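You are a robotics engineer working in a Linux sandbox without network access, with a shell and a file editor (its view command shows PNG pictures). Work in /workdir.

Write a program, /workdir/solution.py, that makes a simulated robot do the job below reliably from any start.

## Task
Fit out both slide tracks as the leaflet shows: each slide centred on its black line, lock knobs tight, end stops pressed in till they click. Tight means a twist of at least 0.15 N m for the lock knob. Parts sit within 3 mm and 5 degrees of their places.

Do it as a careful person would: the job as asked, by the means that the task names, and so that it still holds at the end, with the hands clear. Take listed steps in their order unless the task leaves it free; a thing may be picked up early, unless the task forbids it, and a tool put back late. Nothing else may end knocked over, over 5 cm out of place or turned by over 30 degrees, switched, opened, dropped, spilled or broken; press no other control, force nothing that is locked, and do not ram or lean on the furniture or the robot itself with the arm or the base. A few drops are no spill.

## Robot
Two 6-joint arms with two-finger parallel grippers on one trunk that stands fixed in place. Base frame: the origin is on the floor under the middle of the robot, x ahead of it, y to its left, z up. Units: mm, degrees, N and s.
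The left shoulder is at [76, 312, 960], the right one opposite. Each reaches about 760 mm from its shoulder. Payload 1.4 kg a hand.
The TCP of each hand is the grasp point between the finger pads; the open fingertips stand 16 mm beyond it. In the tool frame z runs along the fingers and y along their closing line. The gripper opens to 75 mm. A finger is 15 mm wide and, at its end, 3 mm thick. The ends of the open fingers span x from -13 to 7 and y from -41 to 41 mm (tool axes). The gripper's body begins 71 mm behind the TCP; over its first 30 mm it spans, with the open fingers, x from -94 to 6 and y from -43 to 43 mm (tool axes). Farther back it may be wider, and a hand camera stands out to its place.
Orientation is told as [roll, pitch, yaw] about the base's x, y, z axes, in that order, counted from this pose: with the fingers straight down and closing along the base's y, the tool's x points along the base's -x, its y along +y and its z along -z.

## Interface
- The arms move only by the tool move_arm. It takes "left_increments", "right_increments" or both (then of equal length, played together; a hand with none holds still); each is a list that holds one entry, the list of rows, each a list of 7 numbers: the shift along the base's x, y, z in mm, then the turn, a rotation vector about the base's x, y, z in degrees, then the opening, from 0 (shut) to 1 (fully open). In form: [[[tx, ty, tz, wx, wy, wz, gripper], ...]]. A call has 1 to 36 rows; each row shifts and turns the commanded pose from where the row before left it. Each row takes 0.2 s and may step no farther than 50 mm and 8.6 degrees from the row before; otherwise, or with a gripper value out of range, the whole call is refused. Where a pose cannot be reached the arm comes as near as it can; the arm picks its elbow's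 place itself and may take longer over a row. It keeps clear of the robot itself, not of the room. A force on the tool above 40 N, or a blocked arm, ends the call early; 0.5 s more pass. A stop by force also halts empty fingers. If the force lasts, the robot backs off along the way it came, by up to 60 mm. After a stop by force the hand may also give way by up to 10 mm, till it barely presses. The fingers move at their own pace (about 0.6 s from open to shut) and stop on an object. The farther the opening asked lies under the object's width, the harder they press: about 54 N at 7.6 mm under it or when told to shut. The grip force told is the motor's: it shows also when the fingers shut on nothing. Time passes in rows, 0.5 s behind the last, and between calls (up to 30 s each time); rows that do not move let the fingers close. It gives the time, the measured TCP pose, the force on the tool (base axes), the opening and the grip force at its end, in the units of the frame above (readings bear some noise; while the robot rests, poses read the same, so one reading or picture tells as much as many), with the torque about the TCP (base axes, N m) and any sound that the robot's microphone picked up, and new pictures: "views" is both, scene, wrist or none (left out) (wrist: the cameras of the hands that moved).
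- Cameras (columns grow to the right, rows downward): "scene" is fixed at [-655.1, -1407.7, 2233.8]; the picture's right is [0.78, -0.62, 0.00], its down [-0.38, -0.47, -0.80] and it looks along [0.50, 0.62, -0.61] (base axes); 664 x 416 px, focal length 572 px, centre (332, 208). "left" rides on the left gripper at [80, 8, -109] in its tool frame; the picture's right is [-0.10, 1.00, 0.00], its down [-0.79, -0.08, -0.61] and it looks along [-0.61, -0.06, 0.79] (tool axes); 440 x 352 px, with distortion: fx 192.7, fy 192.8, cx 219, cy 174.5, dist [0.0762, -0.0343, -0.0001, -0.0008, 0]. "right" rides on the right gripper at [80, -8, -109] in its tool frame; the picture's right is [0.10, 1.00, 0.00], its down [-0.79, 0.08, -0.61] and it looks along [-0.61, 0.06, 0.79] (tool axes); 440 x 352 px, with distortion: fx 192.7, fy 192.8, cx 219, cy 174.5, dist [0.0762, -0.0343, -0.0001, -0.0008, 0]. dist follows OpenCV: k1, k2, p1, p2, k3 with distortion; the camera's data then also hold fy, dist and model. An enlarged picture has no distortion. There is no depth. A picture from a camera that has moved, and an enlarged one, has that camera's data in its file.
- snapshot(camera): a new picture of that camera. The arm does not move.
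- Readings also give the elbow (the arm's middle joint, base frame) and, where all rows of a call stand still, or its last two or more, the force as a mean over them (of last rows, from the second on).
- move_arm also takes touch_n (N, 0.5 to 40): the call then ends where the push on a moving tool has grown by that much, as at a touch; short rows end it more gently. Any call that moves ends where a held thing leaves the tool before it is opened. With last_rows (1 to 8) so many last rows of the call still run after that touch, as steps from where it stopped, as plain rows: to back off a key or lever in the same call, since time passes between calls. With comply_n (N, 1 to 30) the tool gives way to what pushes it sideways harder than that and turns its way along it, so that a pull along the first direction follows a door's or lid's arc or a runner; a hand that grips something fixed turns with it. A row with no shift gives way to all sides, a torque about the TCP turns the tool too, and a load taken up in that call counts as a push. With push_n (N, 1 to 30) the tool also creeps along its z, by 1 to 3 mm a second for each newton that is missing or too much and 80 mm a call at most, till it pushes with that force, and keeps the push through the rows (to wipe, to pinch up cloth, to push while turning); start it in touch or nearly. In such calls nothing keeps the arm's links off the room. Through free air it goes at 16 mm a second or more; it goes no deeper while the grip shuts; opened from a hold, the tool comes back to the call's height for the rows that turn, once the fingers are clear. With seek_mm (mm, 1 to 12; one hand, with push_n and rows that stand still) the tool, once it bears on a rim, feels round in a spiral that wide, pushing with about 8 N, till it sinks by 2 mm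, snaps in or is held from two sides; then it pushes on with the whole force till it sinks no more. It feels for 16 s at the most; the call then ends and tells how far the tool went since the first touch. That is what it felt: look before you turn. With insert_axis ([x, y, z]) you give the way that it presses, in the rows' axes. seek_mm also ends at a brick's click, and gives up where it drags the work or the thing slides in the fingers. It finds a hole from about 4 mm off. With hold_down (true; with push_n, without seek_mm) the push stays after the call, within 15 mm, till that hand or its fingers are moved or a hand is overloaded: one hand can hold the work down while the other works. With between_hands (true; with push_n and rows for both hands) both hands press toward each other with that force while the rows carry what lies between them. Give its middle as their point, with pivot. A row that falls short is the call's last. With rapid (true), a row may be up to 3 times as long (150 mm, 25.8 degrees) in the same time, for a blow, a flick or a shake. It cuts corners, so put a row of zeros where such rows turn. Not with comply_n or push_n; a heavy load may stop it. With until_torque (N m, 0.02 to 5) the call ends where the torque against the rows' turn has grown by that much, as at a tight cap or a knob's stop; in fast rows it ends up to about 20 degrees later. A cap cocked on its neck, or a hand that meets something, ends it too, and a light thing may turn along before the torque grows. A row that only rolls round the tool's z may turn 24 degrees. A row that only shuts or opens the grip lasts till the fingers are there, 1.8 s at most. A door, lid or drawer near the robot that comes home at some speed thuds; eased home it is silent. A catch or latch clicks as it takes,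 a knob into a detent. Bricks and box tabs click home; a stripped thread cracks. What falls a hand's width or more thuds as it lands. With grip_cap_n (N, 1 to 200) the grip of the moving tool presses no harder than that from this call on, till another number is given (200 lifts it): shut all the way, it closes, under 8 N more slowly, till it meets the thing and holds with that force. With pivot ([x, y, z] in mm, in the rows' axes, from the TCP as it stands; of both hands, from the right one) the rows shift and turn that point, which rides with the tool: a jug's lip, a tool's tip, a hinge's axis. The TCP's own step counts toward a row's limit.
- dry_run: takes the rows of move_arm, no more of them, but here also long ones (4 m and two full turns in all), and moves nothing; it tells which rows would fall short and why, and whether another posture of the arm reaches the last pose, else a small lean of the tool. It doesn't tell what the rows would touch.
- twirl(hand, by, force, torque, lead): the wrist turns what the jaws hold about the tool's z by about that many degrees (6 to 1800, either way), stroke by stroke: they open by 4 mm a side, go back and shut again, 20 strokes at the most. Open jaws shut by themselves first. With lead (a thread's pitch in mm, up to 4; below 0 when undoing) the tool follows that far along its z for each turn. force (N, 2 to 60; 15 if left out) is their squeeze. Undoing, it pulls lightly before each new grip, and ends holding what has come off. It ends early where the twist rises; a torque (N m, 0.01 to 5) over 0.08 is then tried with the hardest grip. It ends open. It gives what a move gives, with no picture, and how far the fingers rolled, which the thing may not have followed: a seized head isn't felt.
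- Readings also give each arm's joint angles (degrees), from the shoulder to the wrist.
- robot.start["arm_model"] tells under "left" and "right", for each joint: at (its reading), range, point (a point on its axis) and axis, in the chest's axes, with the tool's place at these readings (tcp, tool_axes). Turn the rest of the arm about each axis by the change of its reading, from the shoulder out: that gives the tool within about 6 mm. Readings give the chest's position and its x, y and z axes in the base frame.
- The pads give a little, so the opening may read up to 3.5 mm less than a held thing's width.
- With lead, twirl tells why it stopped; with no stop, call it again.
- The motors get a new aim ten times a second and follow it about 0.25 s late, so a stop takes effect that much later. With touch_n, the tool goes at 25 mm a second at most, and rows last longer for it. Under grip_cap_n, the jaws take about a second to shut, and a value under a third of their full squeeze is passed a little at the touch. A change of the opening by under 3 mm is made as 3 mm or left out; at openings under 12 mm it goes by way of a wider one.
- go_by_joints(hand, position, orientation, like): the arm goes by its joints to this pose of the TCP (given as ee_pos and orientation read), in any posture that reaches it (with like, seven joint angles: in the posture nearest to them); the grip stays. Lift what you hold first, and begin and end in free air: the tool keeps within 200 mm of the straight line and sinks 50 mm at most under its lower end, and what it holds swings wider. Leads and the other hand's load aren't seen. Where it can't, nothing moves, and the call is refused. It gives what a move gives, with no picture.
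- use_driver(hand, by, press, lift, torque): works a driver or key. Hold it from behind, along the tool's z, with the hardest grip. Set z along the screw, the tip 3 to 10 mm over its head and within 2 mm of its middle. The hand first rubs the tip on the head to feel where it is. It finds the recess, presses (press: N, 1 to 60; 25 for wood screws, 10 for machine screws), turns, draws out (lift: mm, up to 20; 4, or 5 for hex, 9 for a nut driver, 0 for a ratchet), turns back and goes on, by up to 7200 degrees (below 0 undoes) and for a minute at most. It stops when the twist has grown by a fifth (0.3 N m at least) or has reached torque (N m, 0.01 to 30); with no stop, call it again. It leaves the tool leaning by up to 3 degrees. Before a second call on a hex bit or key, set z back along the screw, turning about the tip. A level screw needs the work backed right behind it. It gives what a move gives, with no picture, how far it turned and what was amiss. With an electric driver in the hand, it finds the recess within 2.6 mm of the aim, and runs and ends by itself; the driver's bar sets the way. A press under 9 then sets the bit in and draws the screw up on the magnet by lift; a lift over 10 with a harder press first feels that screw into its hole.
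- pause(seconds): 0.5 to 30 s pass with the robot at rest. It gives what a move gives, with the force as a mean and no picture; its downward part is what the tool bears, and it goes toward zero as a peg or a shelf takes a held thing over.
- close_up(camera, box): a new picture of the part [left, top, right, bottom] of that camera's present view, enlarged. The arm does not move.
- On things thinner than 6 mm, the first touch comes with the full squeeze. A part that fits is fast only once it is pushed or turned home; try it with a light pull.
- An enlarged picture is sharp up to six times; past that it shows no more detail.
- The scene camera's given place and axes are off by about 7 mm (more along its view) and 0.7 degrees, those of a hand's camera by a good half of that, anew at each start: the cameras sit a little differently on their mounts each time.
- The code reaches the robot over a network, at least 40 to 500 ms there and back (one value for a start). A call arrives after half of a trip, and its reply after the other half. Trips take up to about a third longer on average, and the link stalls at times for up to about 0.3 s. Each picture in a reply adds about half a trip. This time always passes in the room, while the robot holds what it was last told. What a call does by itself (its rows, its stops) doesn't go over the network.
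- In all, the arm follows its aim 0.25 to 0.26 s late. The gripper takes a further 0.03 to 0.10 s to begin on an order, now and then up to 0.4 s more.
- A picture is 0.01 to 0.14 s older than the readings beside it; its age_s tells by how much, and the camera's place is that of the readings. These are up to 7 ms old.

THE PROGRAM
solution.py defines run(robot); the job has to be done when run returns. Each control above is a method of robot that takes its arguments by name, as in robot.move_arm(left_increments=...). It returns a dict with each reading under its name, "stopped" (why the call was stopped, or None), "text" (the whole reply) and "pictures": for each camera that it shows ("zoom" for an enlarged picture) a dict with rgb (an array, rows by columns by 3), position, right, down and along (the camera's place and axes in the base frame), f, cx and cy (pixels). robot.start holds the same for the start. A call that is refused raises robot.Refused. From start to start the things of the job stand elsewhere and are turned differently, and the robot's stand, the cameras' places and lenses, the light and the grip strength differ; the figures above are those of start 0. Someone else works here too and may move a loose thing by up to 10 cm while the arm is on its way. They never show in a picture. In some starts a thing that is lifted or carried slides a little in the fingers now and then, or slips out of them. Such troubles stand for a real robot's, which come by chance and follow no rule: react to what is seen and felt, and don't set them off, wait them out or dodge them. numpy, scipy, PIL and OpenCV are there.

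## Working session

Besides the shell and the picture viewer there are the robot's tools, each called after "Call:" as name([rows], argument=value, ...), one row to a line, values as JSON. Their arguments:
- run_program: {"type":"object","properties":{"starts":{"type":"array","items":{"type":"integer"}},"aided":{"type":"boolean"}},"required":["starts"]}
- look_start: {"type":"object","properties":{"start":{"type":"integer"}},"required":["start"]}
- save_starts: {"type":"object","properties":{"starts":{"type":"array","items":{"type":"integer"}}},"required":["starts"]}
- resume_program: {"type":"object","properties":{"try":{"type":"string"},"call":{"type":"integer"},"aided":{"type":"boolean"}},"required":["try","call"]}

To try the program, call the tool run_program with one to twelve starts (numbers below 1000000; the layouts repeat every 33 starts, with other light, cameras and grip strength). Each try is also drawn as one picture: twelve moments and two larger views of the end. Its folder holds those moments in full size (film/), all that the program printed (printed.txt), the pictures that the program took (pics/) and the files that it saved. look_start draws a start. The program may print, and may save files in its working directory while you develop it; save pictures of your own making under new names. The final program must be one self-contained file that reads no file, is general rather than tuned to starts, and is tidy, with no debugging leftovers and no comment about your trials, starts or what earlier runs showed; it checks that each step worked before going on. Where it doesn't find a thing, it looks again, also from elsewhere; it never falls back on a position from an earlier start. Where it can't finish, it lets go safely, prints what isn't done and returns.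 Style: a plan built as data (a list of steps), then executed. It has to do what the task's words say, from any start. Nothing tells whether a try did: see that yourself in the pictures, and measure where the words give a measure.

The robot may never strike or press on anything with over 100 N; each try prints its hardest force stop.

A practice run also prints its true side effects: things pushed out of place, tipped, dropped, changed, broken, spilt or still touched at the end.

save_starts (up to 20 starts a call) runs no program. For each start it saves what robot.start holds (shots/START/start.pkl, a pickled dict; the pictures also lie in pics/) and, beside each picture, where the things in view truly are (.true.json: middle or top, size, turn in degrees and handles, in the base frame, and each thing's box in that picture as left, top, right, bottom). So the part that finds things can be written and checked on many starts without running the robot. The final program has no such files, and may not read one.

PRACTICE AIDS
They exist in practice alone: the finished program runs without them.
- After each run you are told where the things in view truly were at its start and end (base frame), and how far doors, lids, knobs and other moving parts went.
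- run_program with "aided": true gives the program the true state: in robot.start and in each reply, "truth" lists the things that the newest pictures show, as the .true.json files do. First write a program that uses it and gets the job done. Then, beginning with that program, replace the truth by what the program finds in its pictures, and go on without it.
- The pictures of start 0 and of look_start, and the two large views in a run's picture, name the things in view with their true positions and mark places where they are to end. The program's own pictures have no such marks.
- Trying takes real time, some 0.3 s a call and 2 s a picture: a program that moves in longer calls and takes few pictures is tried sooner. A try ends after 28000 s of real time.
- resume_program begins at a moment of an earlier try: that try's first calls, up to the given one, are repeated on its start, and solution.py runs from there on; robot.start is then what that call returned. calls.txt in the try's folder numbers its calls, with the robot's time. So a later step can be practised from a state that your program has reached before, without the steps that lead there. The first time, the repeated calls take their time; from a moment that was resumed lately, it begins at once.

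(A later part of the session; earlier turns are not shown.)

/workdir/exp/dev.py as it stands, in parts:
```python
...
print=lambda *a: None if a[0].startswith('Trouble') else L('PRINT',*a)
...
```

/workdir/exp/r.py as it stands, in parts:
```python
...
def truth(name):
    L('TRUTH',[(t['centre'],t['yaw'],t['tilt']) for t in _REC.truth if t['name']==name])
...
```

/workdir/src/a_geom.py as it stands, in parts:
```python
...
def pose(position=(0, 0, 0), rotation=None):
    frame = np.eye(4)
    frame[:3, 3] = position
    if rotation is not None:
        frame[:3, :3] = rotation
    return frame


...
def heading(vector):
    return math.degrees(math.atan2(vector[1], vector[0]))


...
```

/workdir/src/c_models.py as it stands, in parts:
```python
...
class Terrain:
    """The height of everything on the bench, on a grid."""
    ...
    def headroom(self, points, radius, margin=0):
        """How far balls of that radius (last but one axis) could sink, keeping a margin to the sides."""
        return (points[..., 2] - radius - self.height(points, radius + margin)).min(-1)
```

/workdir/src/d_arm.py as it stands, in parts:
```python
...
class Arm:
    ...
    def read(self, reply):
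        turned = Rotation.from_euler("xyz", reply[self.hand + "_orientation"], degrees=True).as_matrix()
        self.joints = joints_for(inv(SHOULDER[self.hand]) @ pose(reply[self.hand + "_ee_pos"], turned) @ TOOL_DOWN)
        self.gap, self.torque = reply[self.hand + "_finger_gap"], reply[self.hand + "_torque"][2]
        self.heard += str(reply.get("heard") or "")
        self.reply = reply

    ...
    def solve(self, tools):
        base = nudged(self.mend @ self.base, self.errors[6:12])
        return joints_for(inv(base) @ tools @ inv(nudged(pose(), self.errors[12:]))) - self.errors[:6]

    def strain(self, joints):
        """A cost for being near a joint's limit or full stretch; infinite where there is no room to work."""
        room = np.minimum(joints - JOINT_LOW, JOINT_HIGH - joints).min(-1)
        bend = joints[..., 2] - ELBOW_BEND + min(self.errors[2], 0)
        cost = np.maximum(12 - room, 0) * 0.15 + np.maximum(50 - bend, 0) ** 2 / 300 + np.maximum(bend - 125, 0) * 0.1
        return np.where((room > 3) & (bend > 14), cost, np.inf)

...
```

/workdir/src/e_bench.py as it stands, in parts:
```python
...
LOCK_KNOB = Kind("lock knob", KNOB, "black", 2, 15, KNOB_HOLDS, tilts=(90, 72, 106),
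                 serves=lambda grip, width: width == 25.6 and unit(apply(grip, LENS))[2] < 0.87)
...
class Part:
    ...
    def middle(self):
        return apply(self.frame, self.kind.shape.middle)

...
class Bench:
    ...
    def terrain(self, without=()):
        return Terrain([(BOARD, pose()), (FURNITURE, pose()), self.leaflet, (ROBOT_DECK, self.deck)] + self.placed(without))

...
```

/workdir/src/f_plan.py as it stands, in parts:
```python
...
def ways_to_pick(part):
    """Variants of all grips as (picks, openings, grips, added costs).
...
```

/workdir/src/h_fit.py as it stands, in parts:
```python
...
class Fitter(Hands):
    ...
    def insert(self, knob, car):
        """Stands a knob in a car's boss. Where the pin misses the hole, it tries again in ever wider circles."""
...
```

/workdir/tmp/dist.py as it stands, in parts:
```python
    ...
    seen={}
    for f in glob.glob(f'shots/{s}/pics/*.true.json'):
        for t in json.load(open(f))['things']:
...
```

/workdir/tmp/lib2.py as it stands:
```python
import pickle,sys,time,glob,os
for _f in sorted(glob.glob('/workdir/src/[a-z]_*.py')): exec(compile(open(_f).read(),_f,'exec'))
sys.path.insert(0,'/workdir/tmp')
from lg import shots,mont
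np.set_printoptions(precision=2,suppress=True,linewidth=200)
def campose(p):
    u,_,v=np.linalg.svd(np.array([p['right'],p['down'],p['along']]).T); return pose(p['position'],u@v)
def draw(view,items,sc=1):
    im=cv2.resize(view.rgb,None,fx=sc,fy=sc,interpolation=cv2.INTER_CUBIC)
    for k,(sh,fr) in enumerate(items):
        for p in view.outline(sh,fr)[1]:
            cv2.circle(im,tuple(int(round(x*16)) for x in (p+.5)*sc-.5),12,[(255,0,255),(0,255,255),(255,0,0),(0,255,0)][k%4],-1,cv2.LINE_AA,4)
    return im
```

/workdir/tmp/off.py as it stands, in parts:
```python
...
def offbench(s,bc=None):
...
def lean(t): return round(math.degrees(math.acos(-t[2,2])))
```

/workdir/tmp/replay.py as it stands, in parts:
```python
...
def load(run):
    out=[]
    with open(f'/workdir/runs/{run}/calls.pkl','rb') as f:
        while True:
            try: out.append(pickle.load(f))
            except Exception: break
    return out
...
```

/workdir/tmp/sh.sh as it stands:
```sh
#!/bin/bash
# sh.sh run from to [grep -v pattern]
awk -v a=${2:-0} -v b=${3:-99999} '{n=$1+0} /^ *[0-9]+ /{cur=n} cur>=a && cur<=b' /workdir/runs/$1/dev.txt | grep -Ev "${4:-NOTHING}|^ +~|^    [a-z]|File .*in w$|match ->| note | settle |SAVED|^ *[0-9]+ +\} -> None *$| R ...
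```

```bash
cd /workdir && grep -E "snap" runs/028_start9/dev.txt | grep -E "identify|locate|match" | awk '$1<=520' | sed -E 's/ +/ /g' | grep -vE "match -> Fit\(0\.00" | cut -c1-175 | head -48; python tmp/replay.py 028_start9 3 0.8 223 236 237 288 352 354; python - <<'P'
import sys; sys.path.insert(0,'/workdir/tmp')
from replay import *
c=load('028_start9'); last=None
for n,nm,k,r in c[:520]:
    t=[ (np.array(t['centre'])-[510,100,752]).tolist()+[t['yaw']] for t in r.get('truth',[]) if t['name']=='snap slide']
    if t!=last and t and n<300: print(n,t)
    last=t
P
```

```text
 28 match -> Fit(0.83,317,[ -51.6 -386.7 -10.9][ 0. 0.4 146.2]) snap slide
 28 identify right [ -64. -376. 4.] False -> <snap slide [ -51.6 -386.7 -10.9][ 0. 0. 146.2]> 
 30 match -> Fit(0.56,311,[-172.5 -24.5 -12.8][ 0.1 -0. 112.2]) snap slide
 31 match -> Fit(0.64,173,[ 84.7 -300.4 -11.8][ 0.1 0. 76.2]) snap slide
 31 identify right [ 64. -308. 4.] False -> <snap slide [ 84.7 -300.4 -11.8][ 0. 0. 76.2]> 
 223 match -> Fit(0.52,236,[ 85.6 -302.8 -11.1][ 0.1 0.3 75. ]) snap slide
 223 match -> Fit(0.53,237,[ 85.6 -302.8 -11.1][ 0.1 0.3 75. ]) snap slide
 223 locate right <snap slide [ 84.7 -300.4 -11.8][ 0. 0. 76.2]> -> True <snap slide [ 85.6 -302.8 -11.1][ 0. 0. 75.]> last 0.41/289 TRUTH d[135.6 84.2 1.4] yaw -34.0 tilt 0
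 236 match -> Fit(0.35,197,[ 107.9 -307.5 -11.9][-0. -0. 65.8]) snap slide
 236 locate right <snap slide [ 85.6 -302.8 -11.1][ 0. 0. 75.]> -> False <snap slide [ 85.6 -302.8 -11.1][ 0. 0. 75.]> last 0.31/200 TRUTH d[135.6 84.2 1.4] yaw -34.0 tilt 0
 238 match -> Fit(0.33,223,[ 113.7 -280.5 5.1][-81.3 -45.7 45.7]) snap slide
 242 match -> Fit(0.34,68,[ -62.8 -141.7 17.1][68.5 70.5 70.4]) snap slide
 246 match -> Fit(0.30,302,[ 138.5 -267.3 5.1][-76. -57.2 57.2]) snap slide
 247 match -> Fit(0.36,305,[ 137.6 -268.9 5.5][-76.7 -55.8 56. ]) snap slide
 248 match -> Fit(0.39,281,[-83.5 120.2 -1.2][0.1 0.2 0.4]) snap slide
 249 match -> Fit(0.31,231,[ 214.3 -454.3 4.9][77.4 54.7 54.6]) snap slide
 250 match -> Fit(0.33,276,[ 45.4 -137.3 0.1][ -0. 0. -89.8]) snap slide
 252 match -> Fit(0.33,268,[48.2 92.7 0.2][ 0.1 -0. -89.5]) snap slide
 253 match -> Fit(0.32,268,[47.9 92.2 0.3][ 0. 0.1 -89.9]) snap slide
 254 match -> Fit(0.37,313,[ -83.7 -112.3 25.4][126.9 127.4 0.2]) snap slide
 255 match -> Fit(0.43,315,[-83.7 -66.6 25. ][126.2 128.1 0.2]) snap slide
 256 match -> Fit(0.43,317,[-83.6 6.6 25.1][127.1 127.2 0.2]) snap slide
 257 match -> Fit(0.32,306,[ -88.7 -218.5 -11.9][-0.1 0.1 91.3]) snap slide
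 260 match -> Fit(0.49,300,[ 116.9 -272.1 -11.6][-0.1 0.1 71.6]) snap slide
 261 match -> Fit(0.53,300,[ 117. -272.1 -11.6][-0.1 0.1 71.6]) snap slide
 262 match -> Fit(0.36,286,[ 24.3 -127.5 16.9][68.6 70.4 70.5]) snap slide
 264 match -> Fit(0.41,243,[ 336.3 -259.4 13.6][180. -0.2 -0.1]) snap slide
 265 match -> Fit(0.55,280,[ -89.1 -198.6 5. ][-69.4 -69.3 69.2]) snap slide
 266 match -> Fit(0.39,218,[ -53.9 -139.1 -0.1][ 0.2 -0. 0.3]) snap slide
 268 match -> Fit(0.34,173,[-156.1 -515.4 13. ][127.8 126.7 0. ]) snap slide
 272 match -> Fit(0.39,306,[ 133.9 -269.2 4.5][69.9 68.2 67.9]) snap slide
 273 match -> Fit(0.52,298,[ 110.6 -301.3 -12.8][-0. -0.3 72.4]) snap slide
 274 match -> Fit(0.39,365,[ 380.3 -303.1 4.2][90. 1.4 1.4]) snap slide
 275 match -> Fit(0.32,296,[ 45.1 -133.1 0.4][ -0. 0. -92.4]) snap slide
 277 match -> Fit(0.36,184,[ 8.8 -3.9 24.8][127. 127.5 0. ]) snap slide
 278 match -> Fit(0.51,304,[ 373.7 -349.7 5.3][-73.8 -62.1 62.2]) snap slide
 279 match -> Fit(0.34,247,[ 211.9 -455.7 5.7][75.1 59.3 59.2]) snap slide
 284 match -> Fit(0.56,305,[ 108.5 -301.5 -10.9][-0.1 -0. 72.4]) snap slide
 285 match -> Fit(0.34,346,[ 120. -272.7 3.9][-9.7 89.6 9.5]) snap slide
 286 match -> Fit(0.32,204,[ 217.1 -450.5 5.2][68.7 70.2 70.2]) snap slide
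 287 match -> Fit(0.33,273,[-180.5 -27.8 -12.2][ 0. 0. 18.4]) snap slide
 288 match -> Fit(0.61,124,[ -45.5 -129.4 -0.3][ 0.1 -0.1 -89.7]) snap slide
 288 identify right [ -72. -136. 4.] True -> <snap slide [ -45.5 -129.4 -0.3][ 0. 0. -89.7]> 
 291 match -> Fit(0.89,295,[ -50.8 -388.2 -11.1][ -0.3 0.2 145.7]) snap slide
 291 locate right <snap slide [ -51.6 -386.7 -10.9][ 0. 0. 146.2]> -> True <snap slide [ -50.8 -388.2 -11.1][ 0. 0. 145.7]> last 0.89/295 TRUTH d[-0.8 -1.2 1.4] yaw -34.0 tilt
 306 match -> Fit(0.85,284,[ 49.9 -181.2 0.4][ 0.1 0.2 -90.4]) snap slide
 306 locate right <snap slide [ 49.1 -182.1 0.3][ -0. -0. -90.3]> View -> True <snap slide [ 49.9 -181.2 0.4][ -0. -0. -90.4]> last 0.85/284 TRUTH d[-0.1 -1.2 0.9] yaw 90.0 ti
 310 match -> Fit(0.87,296,[ 49.1 -180.3 0.5][ 0.2 -0.2 -90.1]) snap slide
0 [[-196.0, -138.0, 0.0, -58.0], [-50.0, -387.0, 0.0, -34.0]]
295 [[-196.0, -138.0, 0.0, -58.0], [-51.0, -387.0, 1.0, -34.0]]
296 [[-196.0, -138.0, 0.0, -58.0], [-52.0, -387.0, 44.0, -34.0]]
298 [[-196.0, -138.0, 0.0, -58.0], [47.0, -184.0, 39.0, 89.0]]
```

View /workdir/tmp/p.png

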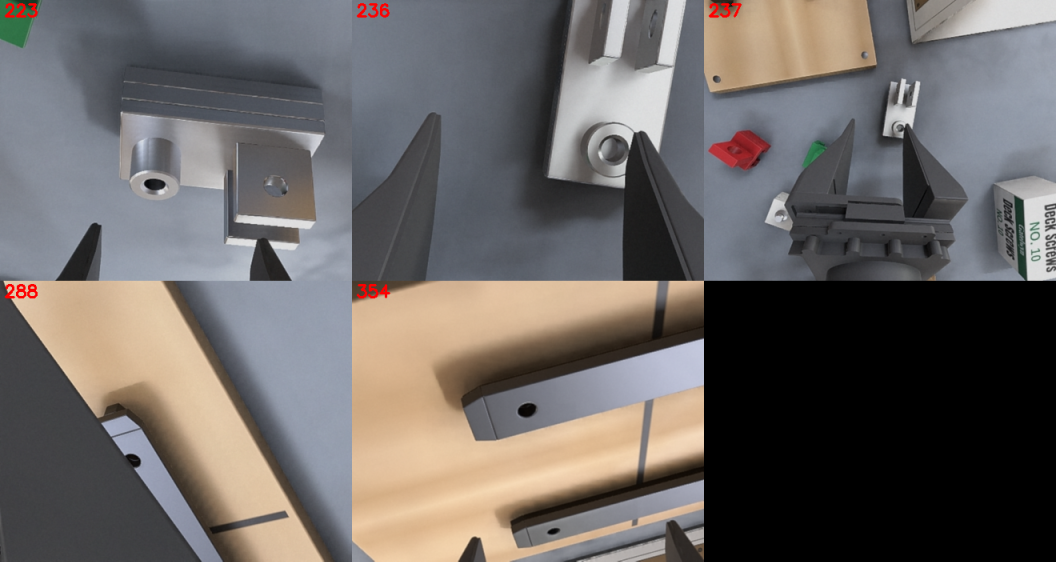

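```bash
cd /workdir && cat > tmp/sc.py <<'P'
import sys,re,glob,collections,numpy as np
S=collections.defaultdict(list)
for d in sorted(glob.glob(f'/workdir/runs/{sys.argv[1]}_start*')):
    ls=open(d+'/dev.txt').read().split('\n'); ms=[]
    for l in ls:
        g=re.search(r'match -> Fit\(([\d.]+),(\d+),\[([^]]*)\].*\) (.*)',l)
        if g: ms.append((float(g[1]),int(g[2]),np.array(g[3].split(),float),g[4].strip())); continue
        g=re.search(r'(identify|locate) .*-> (?:True )?<([a-z ]+) \[([^]]*)\]',l)
        if g:
            p=np.array(g[3].split(),float); c=[m for m in ms if m[3]==g[2] and np.abs(m[2]-p).max()<1.5]
            if c: m=max(c,key=lambda m:m[0]); S[g[1],g[2].split()[-2]].append((m[0],m[1],d.split('start')[-1]+'@'+l.split()[0]))
        if ' identify ' in l or ' locate ' in l: ms=[]
for k,v in sorted(S.items()):
    v.sort(); print(k,len(v),'median',v[len(v)//2][0],'low',' '.join(f'{a}/{b}:{c}' for a,b,c in v[:7]))
P
python tmp/sc.py 028; grep -E "identify" runs/028_start9/dev.txt | awk '$1<150' | sed -E 's/ +/ /g; s/\[ /[/g' | cut -c1-110
```

```text
('identify', 'end') 27 median 0.77 low 0.63/119:4@98 0.65/183:19@102 0.69/117:5@85 0.73/182:0@90 0.73/191:4@106 0.74/144:5@1145 0.74/180:4@107
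('identify', 'eye') 12 median 0.85 low 0.8/323:5@36 0.83/326:19@29 0.83/338:1@28 0.83/343:4@41 0.84/305:9@27 0.85/297:19@30 0.85/306:5@27
('identify', 'hinge') 13 median 0.78 low 0.67/197:9@32 0.7/151:9@553 0.74/486:4@27 0.77/540:19@28 0.77/541:0@34 0.78/421:1@30 0.78/451:4@28
('identify', 'lock') 13 median 0.8 low 0.71/156:5@80 0.74/81:9@1440 0.76/110:4@97 0.77/145:5@83 0.77/157:19@100 0.79/157:9@91 0.8/107:9@133
('identify', 'snap') 15 median 0.83 low 0.59/222:9@453 0.61/124:9@288 0.64/173:9@31 0.68/213:9@486 0.76/193:4@30 0.76/319:0@37 0.79/306:1@31
('locate', 'end') 99 median 0.76 low 0.56/151:5@1056 0.63/106:9@1495 0.65/133:5@134 0.66/153:5@116 0.66/169:4@127 0.66/169:5@1113 0.67/123:5@1052
('locate', 'eye') 97 median 0.89 low 0.77/208:9@801 0.79/203:1@418 0.8/189:5@629 0.8/207:9@798 0.81/196:1@470 0.81/197:0@552 0.81/199:1@467
('locate', 'hinge') 384 median 0.79 low 0.56/266:0@893 0.57/262:0@899 0.57/264:0@826 0.6/244:0@820 0.61/203:0@887 0.64/246:0@808 0.64/257:0@881
('locate', 'lock') 138 median 0.83 low 0.67/112:1@992 0.68/110:1@989 0.74/110:1@523 0.75/93:0@1199 0.75/106:1@939 0.75/109:0@1125 0.75/109:0@694
('locate', 'snap') 140 median 0.86 low 0.53/237:9@223 0.75/221:4@347 0.76/212:1@241 0.76/224:4@241 0.77/216:4@315 0.77/216:4@330 0.77/221:4@327
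 27 identify right [8. -328. 4.] False -> <green eye slide [10.4 -328. -12.5][0. 0. 53.4]> 
 28 identify right [-64. -376. 4.] False -> <snap slide [-51.6 -386.7 -10.9][0. 0. 146.2]> 
 29 identify right [-84. -292. 4.] False -> <red eye slide [-76. -301.4 -12.3][-0. -0. 130.8]> 
 30 identify right [-172. -36. 4.] False -> None 
 31 identify right [64. -308. 4.] False -> <snap slide [84.7 -300.4 -11.8][0. 0. 76.2]> 
 32 identify right [-192. -140. 4.] False -> <hinge car [-204.5 -125.7 -11. ][0. 0. -57.7]> 
 33 identify right [-100. -220. 4.] False -> None 
 34 identify right [-16. -236. 4.] False -> None 
 35 identify right [76. -484. 4.] False -> None 
 38 identify right [112. -268. 4.] False -> None 
 39 identify right [332. -352. 4.] False -> None 
 40 identify right [332. -404. 4.] False -> None 
 41 identify right [196. -424. 4.] False -> None 
 42 identify right [332. -580. 4.] False -> None 
 45 identify right [-172. -28. 4.] False -> <hinge car [-177.5 -9.3 -13.1][-0. -0. -67.1]> 
 46 identify right [-240. -160. 4.] False -> None 
 47 identify right [-88. -400. 4.] False -> None 
 48 identify right [-120. -132. 4.] False -> None 
 49 identify right [-28. -348. 4.] False -> None 
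 50 identify right [-116. -320. 4.] False -> None 
 51 identify right [68. -488. 4.] False -> None 
 52 identify right [-4. -492. 4.] False -> None 
 53 identify right [-176. -500. 4.] False -> None 
 54 identify right [-56. -492. 4.] False -> None 
 57 identify right [108. -264. 4.] False -> None 
 58 identify right [-176. 172. 4.] False -> <end stop [-182. 234.8 -13. ][-0. -0. 32.9]> 
 59 identify right [-100. -52. 4.] False -> None 
 60 identify right [-96. -220. 4.] False -> None 
 61 identify right [-212. -20. 4.] False -> None 
 62 identify right [-104. 40. 4.] False -> None 
 63 identify right [-192. -56. 4.] False -> None 
 90 identify left [132. 256. 4.] False -> <end stop [148.5 254.3 -12.4][-0. 0. 174.2]> 
 91 identify left [-40. 280. 4.] False -> <lock knob [-28.6 279.8 -0.5][-3.6 90.4 3.5]> 
 92 identify left [-88. 192. 4.] False -> None 
 93 identify left [144. 332. 4.] False -> None 
 94 identify left [28. 308. 4.] False -> None 
 95 identify left [-216. 4. 4.] False -> None 
 96 identify left [-108. 68. 4.] False -> None 
 97 identify left [-192. 48. 4.] False -> None 
 98 identify left [-176. -80. 4.] False -> None 
 101 identify left [-76. 332. 4.] False -> <end stop [-63.4 349.4 -12.1][0. -0. 6.6]> 
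 102 identify left [-168. 368. 4.] False -> <end stop [-157.4 388.9 -12.2][-0. -0. 158.5]> 
 103 identify left [104. 244. 4.] False -> None 
 104 identify left [-240. 464. 4.] False -> None 
 105 identify left [-64. 256. 4.] False -> None 
 106 identify left [-192. 464. 4.] False -> None 
 107 identify left [-108. 64. 4.] False -> None 
 108 identify left [-200. 212. 4.] False -> None 
 109 identify left [108. 168. 4.] False -> None 
 110 identify left [-108. 464. 4.] False -> None 
 111 identify left [112. 56. 4.] False -> None 
 112 identify left [152. 292. 4.] False -> None 
 115 identify left [16. 404. 4.] False -> None 
 116 identify left [120. 252. 4.] False -> None 
 117 identify left [156. 336. 4.] False -> None 
 118 identify left [40. 320. 4.] False -> None 
 119 identify left [-44. 464. 4.] False -> None 
 120 identify left [332. 340. 4.] False -> None 
 123 identify left [92. -248. 4.] False -> None 
 124 identify left [-204. -28. 4.] False -> None 
 125 identify left [-100. 24. 4.] False -> None 
 126 identify left [-32. -340. 4.] False -> None 
 127 identify left [-168. -112. 4.] False -> None 
 128 identify left [-52. -264. 4.] False -> None 
 131 identify left [116. 260. 4.] False -> None 
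 132 identify left [152. 332. 4.] False -> None 
 133 identify left [20. 408. 4.] False -> <lock knob [17.2 405.5 -0.2][97. 43. -100.4]> 
```

```bash
cd /workdir && python tmp/replay.py 028_start9 3 0.8 26 30 31 32 44 45;  awk '$1>=30 && $1<=32' runs/028_start9/dev.txt | grep match | sed -E 's/ +/ /g' | cut -c1-110
```

```text
 30 match -> Fit(0.56,311,[-172.5 -24.5 -12.8][ 0.1 -0. 112.2]) snap slide
 30 match -> Fit(0.41,222,[-185.8 -32.5 -11.4][-0. -0.1 17.3]) hinge car
 30 match -> Fit(0.35,126,[-190.7 -43.2 1.6][124.9 36.4 -94. ]) lock knob
 31 match -> Fit(0.64,173,[ 84.7 -300.4 -11.8][ 0.1 0. 76.2]) snap slide
 31 match -> Fit(0.39,228,[ 94. -302.1 -12. ][ -0. 0.1 164.7]) hinge car
 31 match -> Fit(0.00,0,[ 78. -308. 0.3][ 0. 90. 0.]) lock knob
 32 match -> Fit(0.67,197,[-204.5 -125.7 -11. ][ -0.1 0.1 -57.7]) hinge car
```

View /workdir/tmp/p.png

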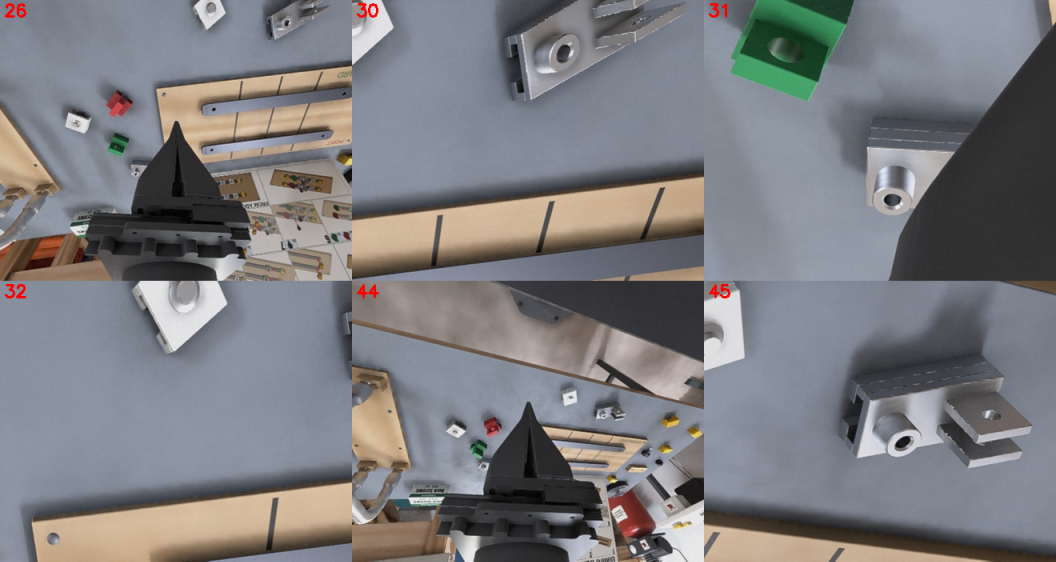

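```bash
cd /workdir && W=130 bash tmp/sh.sh 028_start0 700 800 "grip|lock knob \[|settle" | grep -E "push|loc |twist|dr .*at\[[-0-9. ]* [23][0-9]\.?[0-9]?\]" | head -60; cat tmp/t1.py
```

```text
 714 loc right True <hinge car [48.8 3.3 -0.4][0 0 -91.2]> last 0.78/371 TRUTH d[0.8 0.3 -0.3] yaw -90.0 tilt 0
 718 loc right True <hinge car [48.3 3.1 -0.3][0 0 -90.7]> last 0.83/369 TRUTH d[0.3 0.1 -0.2] yaw -90.0 tilt 0
 719 dr r dp[-0.5 -0.5 -3.6] at[40.3 2.6 39.4] F[-1.9, -1.0, 2.6] gap69.7
 720 dr r dp[-0.5 -1.1 -1] at[40.3 2.1 28] F[-0.2, 0.2, 0.4] gap69.7
 721 dr r dp[0.5 1.9 -1.6] at[41.4 -1.3 27.4] F[2.2, 3.2, -1.1] gap69.7
 723 loc right True <hinge car [51.8 0.7 0.3][0 0 -86.7]> last 0.68/228 TRUTH d[3.8 -2.3 0.5] yaw -90.0 tilt 0
 724 dr r dp[0.6 0.7 2.2] at[41.5 1.4 31.2] F[-3.0, -3.0, 0.6] gap69.7
 727 loc right True <hinge car [49.3 2.7 -0.6][0 0 -90]> last 0.78/375 TRUTH d[1.3 -0.3 -0.4] yaw -90.0 tilt 0
 730 loc right True <hinge car [49.4 2.9 -0.5][0 0 -90]> last 0.78/374 TRUTH d[1.4 -0.1 -0.4] yaw -90.0 tilt 0
 732 dr r dp[1.9 0.3 2.7] at[42.8 3.2 31.7] F[-3.0, -2.6, 0.8] gap69.7
 733 dr r dp[-0.5 -0.5 -0.7] at[40.4 2.3 28.3] F[1.7, -0.2, -0.2] gap69.7
 734 dr r dp[0.7 2.6 -1.3] at[41.5 -0.6 27.7] F[3.4, 3.2, -0.4] gap69.7
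 736 loc right True <hinge car [51.6 0.8 0.7][0 0 -86.2]> last 0.66/240 TRUTH d[3.6 -2.2 0.8] yaw -90.0 tilt 0
 737 dr r dp[-0.1 1.6 -1.5] at[40.8 -2.3 27.5] F[0.1, 0.0, 0.5] gap69.7
 739 loc right True <hinge car [51 0.9 0.6][0 0 -86.4]> last 0.69/261 TRUTH d[3 -2.1 0.7] yaw -90.0 tilt 0
 740 dr r dp[-0.2 2.7 -1.2] at[40.7 -3.3 27.8] F[3.7, 3.8, -0.1] gap69.7
 742 loc right True <hinge car [50.1 0.5 0.5][0 0 -90.6]> last 0.74/257 TRUTH d[2.1 -2.5 0.7] yaw -90.0 tilt 0
 743 dr r dp[0.7 -0.1 2.1] at[41.5 0.4 31.1] F[-2.9, -3.3, 1.1] gap69.7
 746 loc right True <hinge car [49 2 -0.6][0 0 -90.5]> last 0.82/368 TRUTH d[1 0 -0.4] yaw -90.0 tilt 0
 749 loc right True <hinge car [49.2 2.1 -0.5][0 0 -90.2]> last 0.80/370 TRUTH d[1.2 0.1 -0.3] yaw -90.0 tilt 0
 751 dr r dp[0.4 -1.1 0.3] at[41.2 1 29.3] F[-0.2, -0.8, 1.1] gap69.7
 752 dr r dp[0.7 0.5 -1.4] at[41.6 -2.7 27.6] F[3.3, 3.2, -0.2] gap69.7
 754 loc right True <hinge car [51 -0.2 0.5][0 0 -86.8]> last 0.71/262 TRUTH d[3 -2.2 0.7] yaw -90.0 tilt 0
 755 dr r dp[1.2 0.5 2.8] at[42 0.4 31.8] F[-3.6, -2.4, -0.5] gap69.7
 758 loc right True <hinge car [49.3 2 -0.6][0 0 -90.1]> last 0.77/373 TRUTH d[1.3 0 -0.4] yaw -90.0 tilt 0
 761 loc right True <hinge car [49.3 2.1 -0.5][0 0 -90.3]> last 0.78/372 TRUTH d[1.3 0.1 -0.3] yaw -90.0 tilt 0
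 763 dr r dp[1.2 0.6 1.8] at[42.1 2.8 30.8] F[-3.2, -2.2, 1.7] gap69.7
 764 dr r dp[0.9 -0.4 0.8] at[41.8 1.7 29.8] F[3.4, 1.3, -0.1] gap69.7
 765 dr r dp[1.5 2 -1.2] at[42.3 -1.2 27.8] F[3.3, 3.4, -1.1] gap69.7
 767 loc right True <hinge car [51.8 -0.4 0.7][0 0 -86.5]> last 0.63/257 TRUTH d[3.8 -2.4 0.8] yaw -90.0 tilt 0
 768 dr r dp[-0.3 0.6 -1.5] at[40.5 0.2 27.5] F[-0.1, -0.1, -0.9] gap69.7
 771 loc right True <hinge car [49.3 2 -0.5][0 0 -90.2]> last 0.80/375 TRUTH d[1.3 0 -0.4] yaw -90.0 tilt 0
 774 loc right True <hinge car [49.3 2.2 -0.5][0 0 -89.9]> last 0.77/374 TRUTH d[1.3 0.2 -0.3] yaw -90.0 tilt 0
 776 dr r dp[0.8 -0.6 0.7] at[41.7 1.6 29.7] F[-0.3, 0.9, 1.0] gap69.7
 777 dr r dp[1.4 2.2 -1] at[42.3 -1 28] F[2.6, 2.2, 0.6] gap69.7
 779 loc right True <hinge car [51.4 0 0.7][0 0 -88.1]> last 0.67/223 TRUTH d[3.4 -2 0.9] yaw -90.0 tilt 0
 780 dr r dp[-0.4 0.8 0] at[40.4 0.7 29] F[-2.6, -2.1, 0.0] gap69.7
 783 loc right True <hinge car [49.4 2 -0.6][0 0 -90.2]> last 0.81/373 TRUTH d[1.4 0 -0.5] yaw -90.0 tilt 0
 786 loc right True <hinge car [47.7 2.5 0.5][0 0 -90.1]> last 0.83/414 TRUTH d[-0.3 0.5 0.6] yaw -90.0 tilt 0
 787 dr r dp[-1.4 -0.5 -3.4] at[39.4 2.1 39.6] F[-3.3, -1.7, 1.4] gap69.7
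 788 dr r dp[2.9 0.9 4.3] at[43.8 3.5 33.3] F[-3.9, -1.3, 2.2] gap69.7
 789 dr r dp[0 -0.5 -1.1] at[40.9 2.1 27.9] F[-1.9, -0.7, 2.4] gap69.7
 790 dr r dp[1.3 2.7 -0.1] at[42.1 -0.5 28.9] F[3.6, 4.1, 0.8] gap69.7
 792 loc right True <hinge car [50.3 -0.4 1.5][0 0 -88.4]> last 0.67/218 TRUTH d[2.3 -2.4 1.7] yaw -90.0 tilt 0
 793 dr r dp[0 1.2 1.5] at[40.9 0.8 30.5] F[-3.3, -2.5, 1.1] gap69.7
 796 loc right True <hinge car [49 1.7 -0.5][0 0 -89.8]> last 0.78/371 TRUTH d[1 -0.3 -0.3] yaw -90.0 tilt 0
exec(open('/workdir/tmp/off.py').read())
def yaws(kind,f): return np.array([f@turn(2,a) for a in range(0,360,kind.period)])
seq=[(END_STOP,48,128),(END_STOP,-48,128),(SNAP_SLIDE,48,75),(SNAP_SLIDE,-48,75),(HINGE_CAR,48,0),(HINGE_CAR,-48,0),(RED_EYE,48,-75),(GREEN_EYE,-48,-75),(LOCK_KNOB,48,0),(LOCK_KNOB,-48,0),(END_STOP,48,-128),(END_STOP,-48,-128)]
for s in [int(a) for a in sys.argv[1:]] or range(20):
    b=offbench(s); out=[]; t0=time.time()
    for kind,x,y in seq:
        part=min((p for p in b.parts if p.kind is kind and not p.fast),key=lambda p:norm(p.middle-(x,y,0)))
        fin=pose([x,y,0])@turn(2,-90)
        if kind is LOCK_KNOB: fin=g=pose([x,-18.6,31.5+35-6])
        elif kind is END_STOP: g=fin
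        else: g=pose([x,-166-kind.shape.corners[:,0].max(),0])@turn(2,-90)
        o=kind.name.split()[-1 if kind in(END_STOP,LOCK_KNOB,HINGE_CAR) else 0]+':'
        try:
            for _ in range(6):
                c=plan_carry(b,part,yaws(kind,g)); b.busy=c.arm
                o+=f"{c.arm.hand[0]}{lean(part.frame@c.pick)}>{lean(c.target@c.grip)}"+(f'(w{c.width:.0f}o{c.opening:.0f})' if kind is LOCK_KNOB or abs(c.opening-c.width-14)>1.5 else '')+','
                part.frame=c.target
                if c.final: break
        except Trouble as e: o+='!!'+str(e)[-12:].upper()
        part.frame=fin; part.fast=True; out.append(o.rstrip(','))
    print(s,round(time.time()-t0),' '.join(out),flush=True)
```

```bash
cd /workdir && awk '$1>=728 && $1<=746' runs/028_start0/dev.txt | grep -E " note " | sed -E 's/ +/ /g' | cut -c1-170; python tmp/replay.py 028_start0 2 1 735 736 741 742
```

```text
 730 note right Fit(0.88,293,[ 7.3 -84.1 87.4][-64.5 -73.4 -68.3]) False -> None mend at tool [ 0.28 0.04 0.8 -0.04 -0.08 0.02]
 746 note right Fit(0.87,286,[ 10.1 -87.2 87.6][-64.7 -73.3 -68. ]) False -> None mend at tool [-0.42 0.49 -0.48 -0.08 0.03 0.08]
```

View /workdir/tmp/p.png

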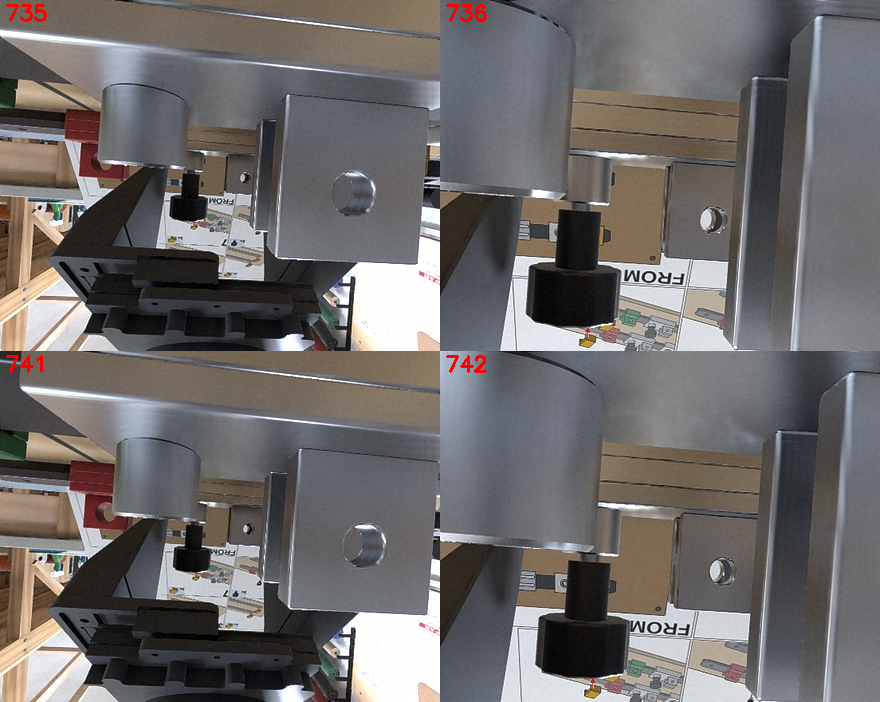

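```bash
cd /workdir && cat tmp/off.py; timeout 550 python tmp/t1.py 7 8; python - <<'P'
import pickle
t=pickle.load(open('/workdir/tmp/truth.pkl','rb'))
for s in range(20):
    print(s,[(x['centre'][:2],x['yaw']) for x in t[s] if x['name']=='lock knob'] if isinstance(t[s],list) else type(t[s]))
P
```

```text
exec(open('/workdir/tmp/lib2.py').read())
TR=pickle.load(open('/workdir/tmp/truth.pkl','rb'))
BC={0:(560,0),1:(560,-50),2:(510,100),3:(510,-100),4:(510,-100),8:(510,-100),16:(510,-100),5:(460,-150),6:(510,0),11:(510,0),7:(510,100),9:(510,100),10:(510,100),12:(460,-50),14:(460,100),15:(460,0),17:(460,0),19:(410,-200),13:(460,50),18:(510,-100)}
class R0: start=pickle.load(open('/workdir/shots/0/start.pkl','rb'))
def offbench(s,bc=None):
    b=Bench(R0); c=np.array([*(bc or BC[s]),752.]); b.deck=pose(-c); c0=np.array([*BC[s],752.])
    for a in b.arms: a.base=b.deck@SHOULDER[a.hand]
    eyes=[RED_EYE,GREEN_EYE]
    b.leaflet=(LEAFLET,pose([226,0,BENCH]))
    for x in TR[s]:
        n=x['name']; p=np.array(x['centre'])-c0
        if 'leaflet' in n: b.leaflet=(LEAFLET,pose([p[0],p[1],BENCH],rot(Z*(x['yaw']+90))))
        k={'end stop':END_STOP,'snap slide':SNAP_SLIDE,'hinge car':HINGE_CAR,'lock knob':LOCK_KNOB}.get(n)
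        if n=='eye slide': k=eyes.pop()
        if k is None: continue
        if k is LOCK_KNOB: f=pose([p[0],p[1],BENCH])@turn(2,x['yaw']-90)@k.rests(False)[0 if x['tilt']>80 else 1]
        else: f=pose([p[0],p[1],BENCH])@turn(2,x['yaw'])
        b.parts.append(Part(k,f))
    return b
def lean(t): return round(math.degrees(math.acos(-t[2,2])))
7 21 stop:l15>15 stop:l0>0 snap:r23>23 snap:r0>0 car:r23>23 car:r15>15 red:r60>60(w28o51) green:r23>23 knob:!!OUT OF REACH knob:l52>52(w26o40),l30>60(w26o40) stop:l0>0,r30>30 stop:l15>15
8 20 stop:l30>30 stop:l8>8 snap:r0>0 snap:r0>0 car:r8>8 car:r0>0 red:r60>60(w28o51) green:r0>0 knob:!!OUT OF REACH knob:l30>30(w12o26),l37>53(w26o40) stop:l0>0,r15>15 stop:l0>0,r0>0
0 [([695.0, 384.0], 18.0), ([672.0, 268.0], 6.0)]
1 [([637.0, 364.0], 74.0), ([693.0, 260.0], 75.0)]
2 [([522.0, 538.0], 65.0), ([647.0, 374.0], -172.0)]
3 [([658.0, 296.0], -10.0), ([519.0, 142.0], 117.0)]
4 [([466.0, 205.0], -147.0), ([619.0, 100.0], -101.0)]
5 [([567.0, 198.0], -43.0), ([490.0, 131.0], 55.0)]
6 [([624.0, 377.0], -15.0), ([582.0, 269.0], 116.0)]
7 [([660.0, 529.0], 108.0), ([681.0, 332.0], -23.0)]
8 [([578.0, 300.0], 32.0), ([731.0, 146.0], 43.0)]
9 [([537.0, 515.0], 138.0), ([467.0, 378.0], 94.0)]
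10 [([463.0, 514.0], -146.0), ([545.0, 409.0], -174.0)]
11 [([420.0, 281.0], 72.0), ([663.0, 247.0], -7.0)]
12 [([607.0, 370.0], 13.0), ([500.0, 242.0], -4.0)]
13 [([466.0, 367.0], -152.0), ([566.0, 309.0], 84.0)]
14 [([578.0, 466.0], -49.0), ([599.0, 391.0], 132.0)]
15 [([591.0, 399.0], 101.0), ([523.0, 254.0], 165.0)]
16 [([553.0, 268.0], -119.0), ([543.0, 147.0], -49.0)]
17 [([504.0, 420.0], -3.0), ([602.0, 268.0], 145.0)]
18 [([477.0, 316.0], -147.0), ([640.0, 196.0], 23.0)]
19 [([515.0, 202.0], 42.0), ([663.0, 29.0], 65.0)]
```

```bash
cd /workdir && cat > tmp/t4.py <<'P'
exec(open('/workdir/tmp/off.py').read())
def parts_room(arm,t,q,gap,margin=0):
    out=[]; oh=Terrain.headroom
    def h(s,p,r,m=0):
        v=oh(s,p,r,m); out.append(round(float(v.min()))); return v
    Terrain.headroom=h; arm.headroom(t,np.atleast_2d(q),gap,margin=margin); Terrain.headroom=oh; return out
for s in (7,8):
    b=offbench(s); arm=b.arms[1]; t=b.terrain()
    part=max((p for p in b.parts if p.kind is LOCK_KNOB),key=lambda p:p.middle[0])
    print(s,part.middle.round(),part.frame[:3,2].round(2),'leaflet',b.leaflet[1][:3,3],heading(b.leaflet[1][:3,0]))
    picks, openings, grips, costs = (np.array(c) for c in zip(*ways_to_pick(part)))
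    W=np.tile(part.kind.widths,len(picks)); picks=np.vstack(picks); op=openings.ravel(); costs=costs.ravel()
    tools=part.frame@picks; q=arm.solve(tools); ok=np.isfinite(arm.strain(q))&np.isfinite(costs)&(-tools[:,2,2]>0.2)
    ok2=ok&np.isfinite(arm.strain(arm.solve(pose(Z*45)@tools)))
    print(' reach',ok.sum(),ok2.sum(),'leans',sorted({lean(x) for x in tools[ok2]})[:8])
    i=np.nonzero(ok2)[0]; room=arm.headroom(t,q[i],op[i],margin=2)
    for k in i[np.argsort(-room)[:6]]:
        print('  w',W[k],'o',round(op[k]),'cost',round(costs[k],1),'lean',lean(tools[k]),'q',q[k].round(),parts_room(arm,t,q[k],op[k],2))
P
python tmp/t4.py
```

```text
7 [171. 232.   0.] [-0.39 -0.92  0.  ] leaflet [226.   0. -12.] 0.0
 reach 775 743 leans [21, 27, 30, 31, 33, 37, 38, 40]
  w 12.0 o 40 cost 7.0 lean 37 q [ 11.  78.  36.  33.  17. -32.] [-9, -6, 12, -14, 26, 70, 52, 92, 63, 173]
  w 12.0 o 34 cost 8.5 lean 37 q [ 11.  77.  38.  32.  17. -32.] [-15, -11, 16, 14, 29, 72, 54, 94, 65, 176]
  w 12.0 o 34 cost 5.0 lean 37 q [  9.  71.  51.  22.  10. -43.] [-7, 0, 14, -16, 6, 70, 52, 75, 60, 180]
  w 12.0 o 20 cost 2.5 lean 31 q [ 10.  75.  41.  34.   9. -61.] [-18, -1, 22, 19, 53, 95, 81, 75, 70, 181]
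  w 12.0 o 23 cost 4.5 lean 30 q [ 11.  75.  42.  35.  11. -71.] [-19, 0, 22, 21, 55, 104, 92, 71, 67, 179]
  w 12.0 o 20 cost 2.5 lean 33 q [  8.  69.  54.  24.   1. -64.] [-19, -2, 21, 12, -8, 85, 56, 77, 67, 187]
8 [221. 246.   0.] [ 0.68 -0.73  0.  ] leaflet [225. -36. -12.] -1.0
 reach 465 461 leans [33, 37, 41, 47, 52, 54, 58, 60]
  w 12.0 o 28 cost 6.5 lean 58 q [-6. 75. 53.  3. 36. 63.] [-3, -4, 13, 9, 22, 23, -1, 75, 15, 143]
  w 12.0 o 34 cost 8.5 lean 52 q [-6. 83. 32. 26. 37. 76.] [-9, -6, 15, 10, 30, 40, -9, 56, 36, 149]
  w 12.0 o 29 cost 2.5 lean 54 q [-7. 81. 37. 16. 32. 46.] [-9, -3, 6, 13, 27, 24, 0, 58, 31, 148]
  w 12.0 o 34 cost 5.0 lean 58 q [-6. 76. 51.  3. 36. 63.] [-10, -7, 10, 6, 21, 21, -3, 73, 14, 141]
  w 12.0 o 34 cost 5.0 lean 52 q [-8. 76. 48. 10. 28. 63.] [-10, -7, 17, 8, 28, 38, 15, 80, 36, 152]
  w 12.0 o 43 cost 10.5 lean 52 q [ -7.  77.  46.   6.  15. -27.] [-12, -10, -8, 27, 24, 23, 0, 56, 26, 149]
```

Call:
look_start(start=8)

```text
time_s: 0.0
left_ee_pos: [275.6, 442.3, 960.3]
left_orientation: [0.4, 0.0, 0.2]
left_contact_force: [-0.6, -0.5, 0.5]
left_torque: [0.03, 0.0, 0.0]
left_finger_gap: 75.1
left_finger_force: 0.0
left_joint angles: [-28.6, 5.1, 0.0, 103.7, 71.0, 90.4, -28.4]
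left_elbow: [98.0, 320.9, 1223.1]
right_ee_pos: [349.5, -184.8, 963.0]
right_orientation: [0.7, -0.5, -0.1]
right_contact_force: [0.1, 0.6, 0.4]
right_torque: [0.0, -0.02, -0.01]
right_finger_gap: 75.1
right_finger_force: 0.0
right_joint angles: [18.9, 17.2, 0.0, 88.5, 73.6, 89.5, 18.9]
right_elbow: [153.0, -268.1, 1211.9]
chest position: [0.2, 0.0, 960.1]
chest axes: [[1.0, -0.0004, 0.0], [0.0004, 1.0, 0.0], [0.0, 0.0, 1.0]]
pictures: runs/029_start8/pics/000_scene.png, runs/029_start8/pics/000_right.png, runs/029_start8/pics/000_left.png
```

```bash
cd /workdir && ls shots/8 shots/8/pics shots/7/pics runs/029_start8/pics; python - <<'P'
import cv2,numpy as np,json,glob
a=cv2.imread('/workdir/runs/029_start8/pics/000_scene.png'); print(a.shape)
ims=[]
for s in (7,8):
    for cam in ('scene','left'):
        f=glob.glob(f'/workdir/shots/{s}/**/*{cam}*.png',recursive=True)[0]; im=cv2.imread(f)
        t=json.load(open(f.replace('.png','.true.json'))) if glob.glob(f.replace('.png','.true.json')) else None
        ims.append(cv2.resize(im,(int(im.shape[1]*416/im.shape[0]),416)))
    
print(t if not isinstance(t,list) else [ (x['name'],x.get('centre'),x.get('size')) for x in t][:30])
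cv2.imwrite('/workdir/tmp/p.png',np.vstack([np.hstack(ims[:2]),np.hstack(ims[2:])]))
P
```

```text
runs/029_start8/pics:
000_left.json
000_left.png
000_right.json
000_right.png
000_scene.json
000_scene.png

shots/7/pics:
000_left.json
000_left.png
000_left.true.json
000_right.json
000_right.png
000_right.true.json
000_scene.json
000_scene.png
000_scene.true.json

shots/8:
pics
start.pkl

shots/8/pics:
000_left.json
000_left.png
000_left.true.json
000_right.json
000_right.png
000_right.true.json
000_scene.json
000_scene.png
000_scene.true.json
(416, 664, 3)
{'time_s': 0.0, 'things': [{'name': 'snap slide', 'centre': [347.0, -317.0, 752.0], 'size': [32.0, 34.0, 25.0], 'yaw': -126.0, 'tilt': 0, 'foot_top_z': [740.0, 765.0]}, {'name': 'hinge car', 'centre': [343.0, -221.0, 762.0], 'size': [62.0, 34.0, 44.0], 'yaw': -149.0, 'tilt': 0, 'foot_top_z': [740.0, 784.0]}, {'name': 'eye slide', 'centre': [519.0, -465.0, 760.0], 'size': [32.0, 34.0, 40.0], 'yaw': 70.0, 'tilt': 0, 'foot_top_z': [740.0, 780.0]}, {'name': 'snap slide', 'centre': [398.0, -407.0, 752.0], 'size': [32.0, 34.0, 25.0], 'yaw': 4.0, 'tilt': 0, 'foot_top_z': [740.0, 765.0]}, {'name': 'hinge car', 'centre': [359.0, -562.0, 762.0], 'size': [62.0, 34.0, 44.0], 'yaw': 45.0, 'tilt': 0, 'foot_top_z': [740.0, 784.0]}, {'name': 'eye slide', 'centre': [710.0, -389.0, 760.0], 'size': [32.0, 34.0, 40.0], 'yaw': 94.0, 'tilt': 0, 'foot_top_z': [740.0, 780.0]}, {'name': 'lock knob', 'centre': [578.0, 300.0, 752.0], 'size': [26.0, 26.0, 42.0], 'yaw': 32.0, 'tilt': 90, 'foot_top_z': [735.0, 769.0], 'box': [168, 213, 180, 224]}, {'name': 'lock knob', 'centre': [731.0, 146.0, 752.0], 'size': [26.0, 26.0, 42.0], 'yaw': 43.0, 'tilt': 90, 'foot_top_z': [735.0, 769.0]}, {'name': 'end stop', 'centre': [434.0, 221.0, 751.0], 'size': [24.0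, 34.0, 23.0], 'yaw': -115.0, 'tilt': 0, 'foot_top_z': [740.0, 763.0], 'box': [109, 165, 127, 187]}, {'name': 'end stop', 'centre': [387.0, 320.0, 751.0], 'size': [24.0, 34.0, 23.0], 'yaw': -129.0, 'tilt': 0, 'foot_top_z': [740.0, 763.0], 'box': [150, 142, 171, 162]}, {'name': 'end stop', 'centre': [482.0, 171.0, 751.0], 'size': [24.0, 34.0, 23.0], 'yaw': 72.0, 'tilt': 0, 'foot_top_z': [740.0, 763.0], 'box': [94, 184, 112, 203]}, {'name': 'end stop', 'centre': [498.0, 279.0, 751.0], 'size': [24.0, 34.0, 23.0], 'yaw': -105.0, 'tilt': 0, 'foot_top_z': [740.0, 763.0]}, {'name': 'slide track leaflet', 'centre': [735.0, -136.0, 873.0], 'size': [420.0, 193.0, 265.0], 'yaw': -91.0, 'tilt': 0, 'foot_top_z': [740.0, 1005.0], 'box': [-13, 237, 95, 360]}]}
```

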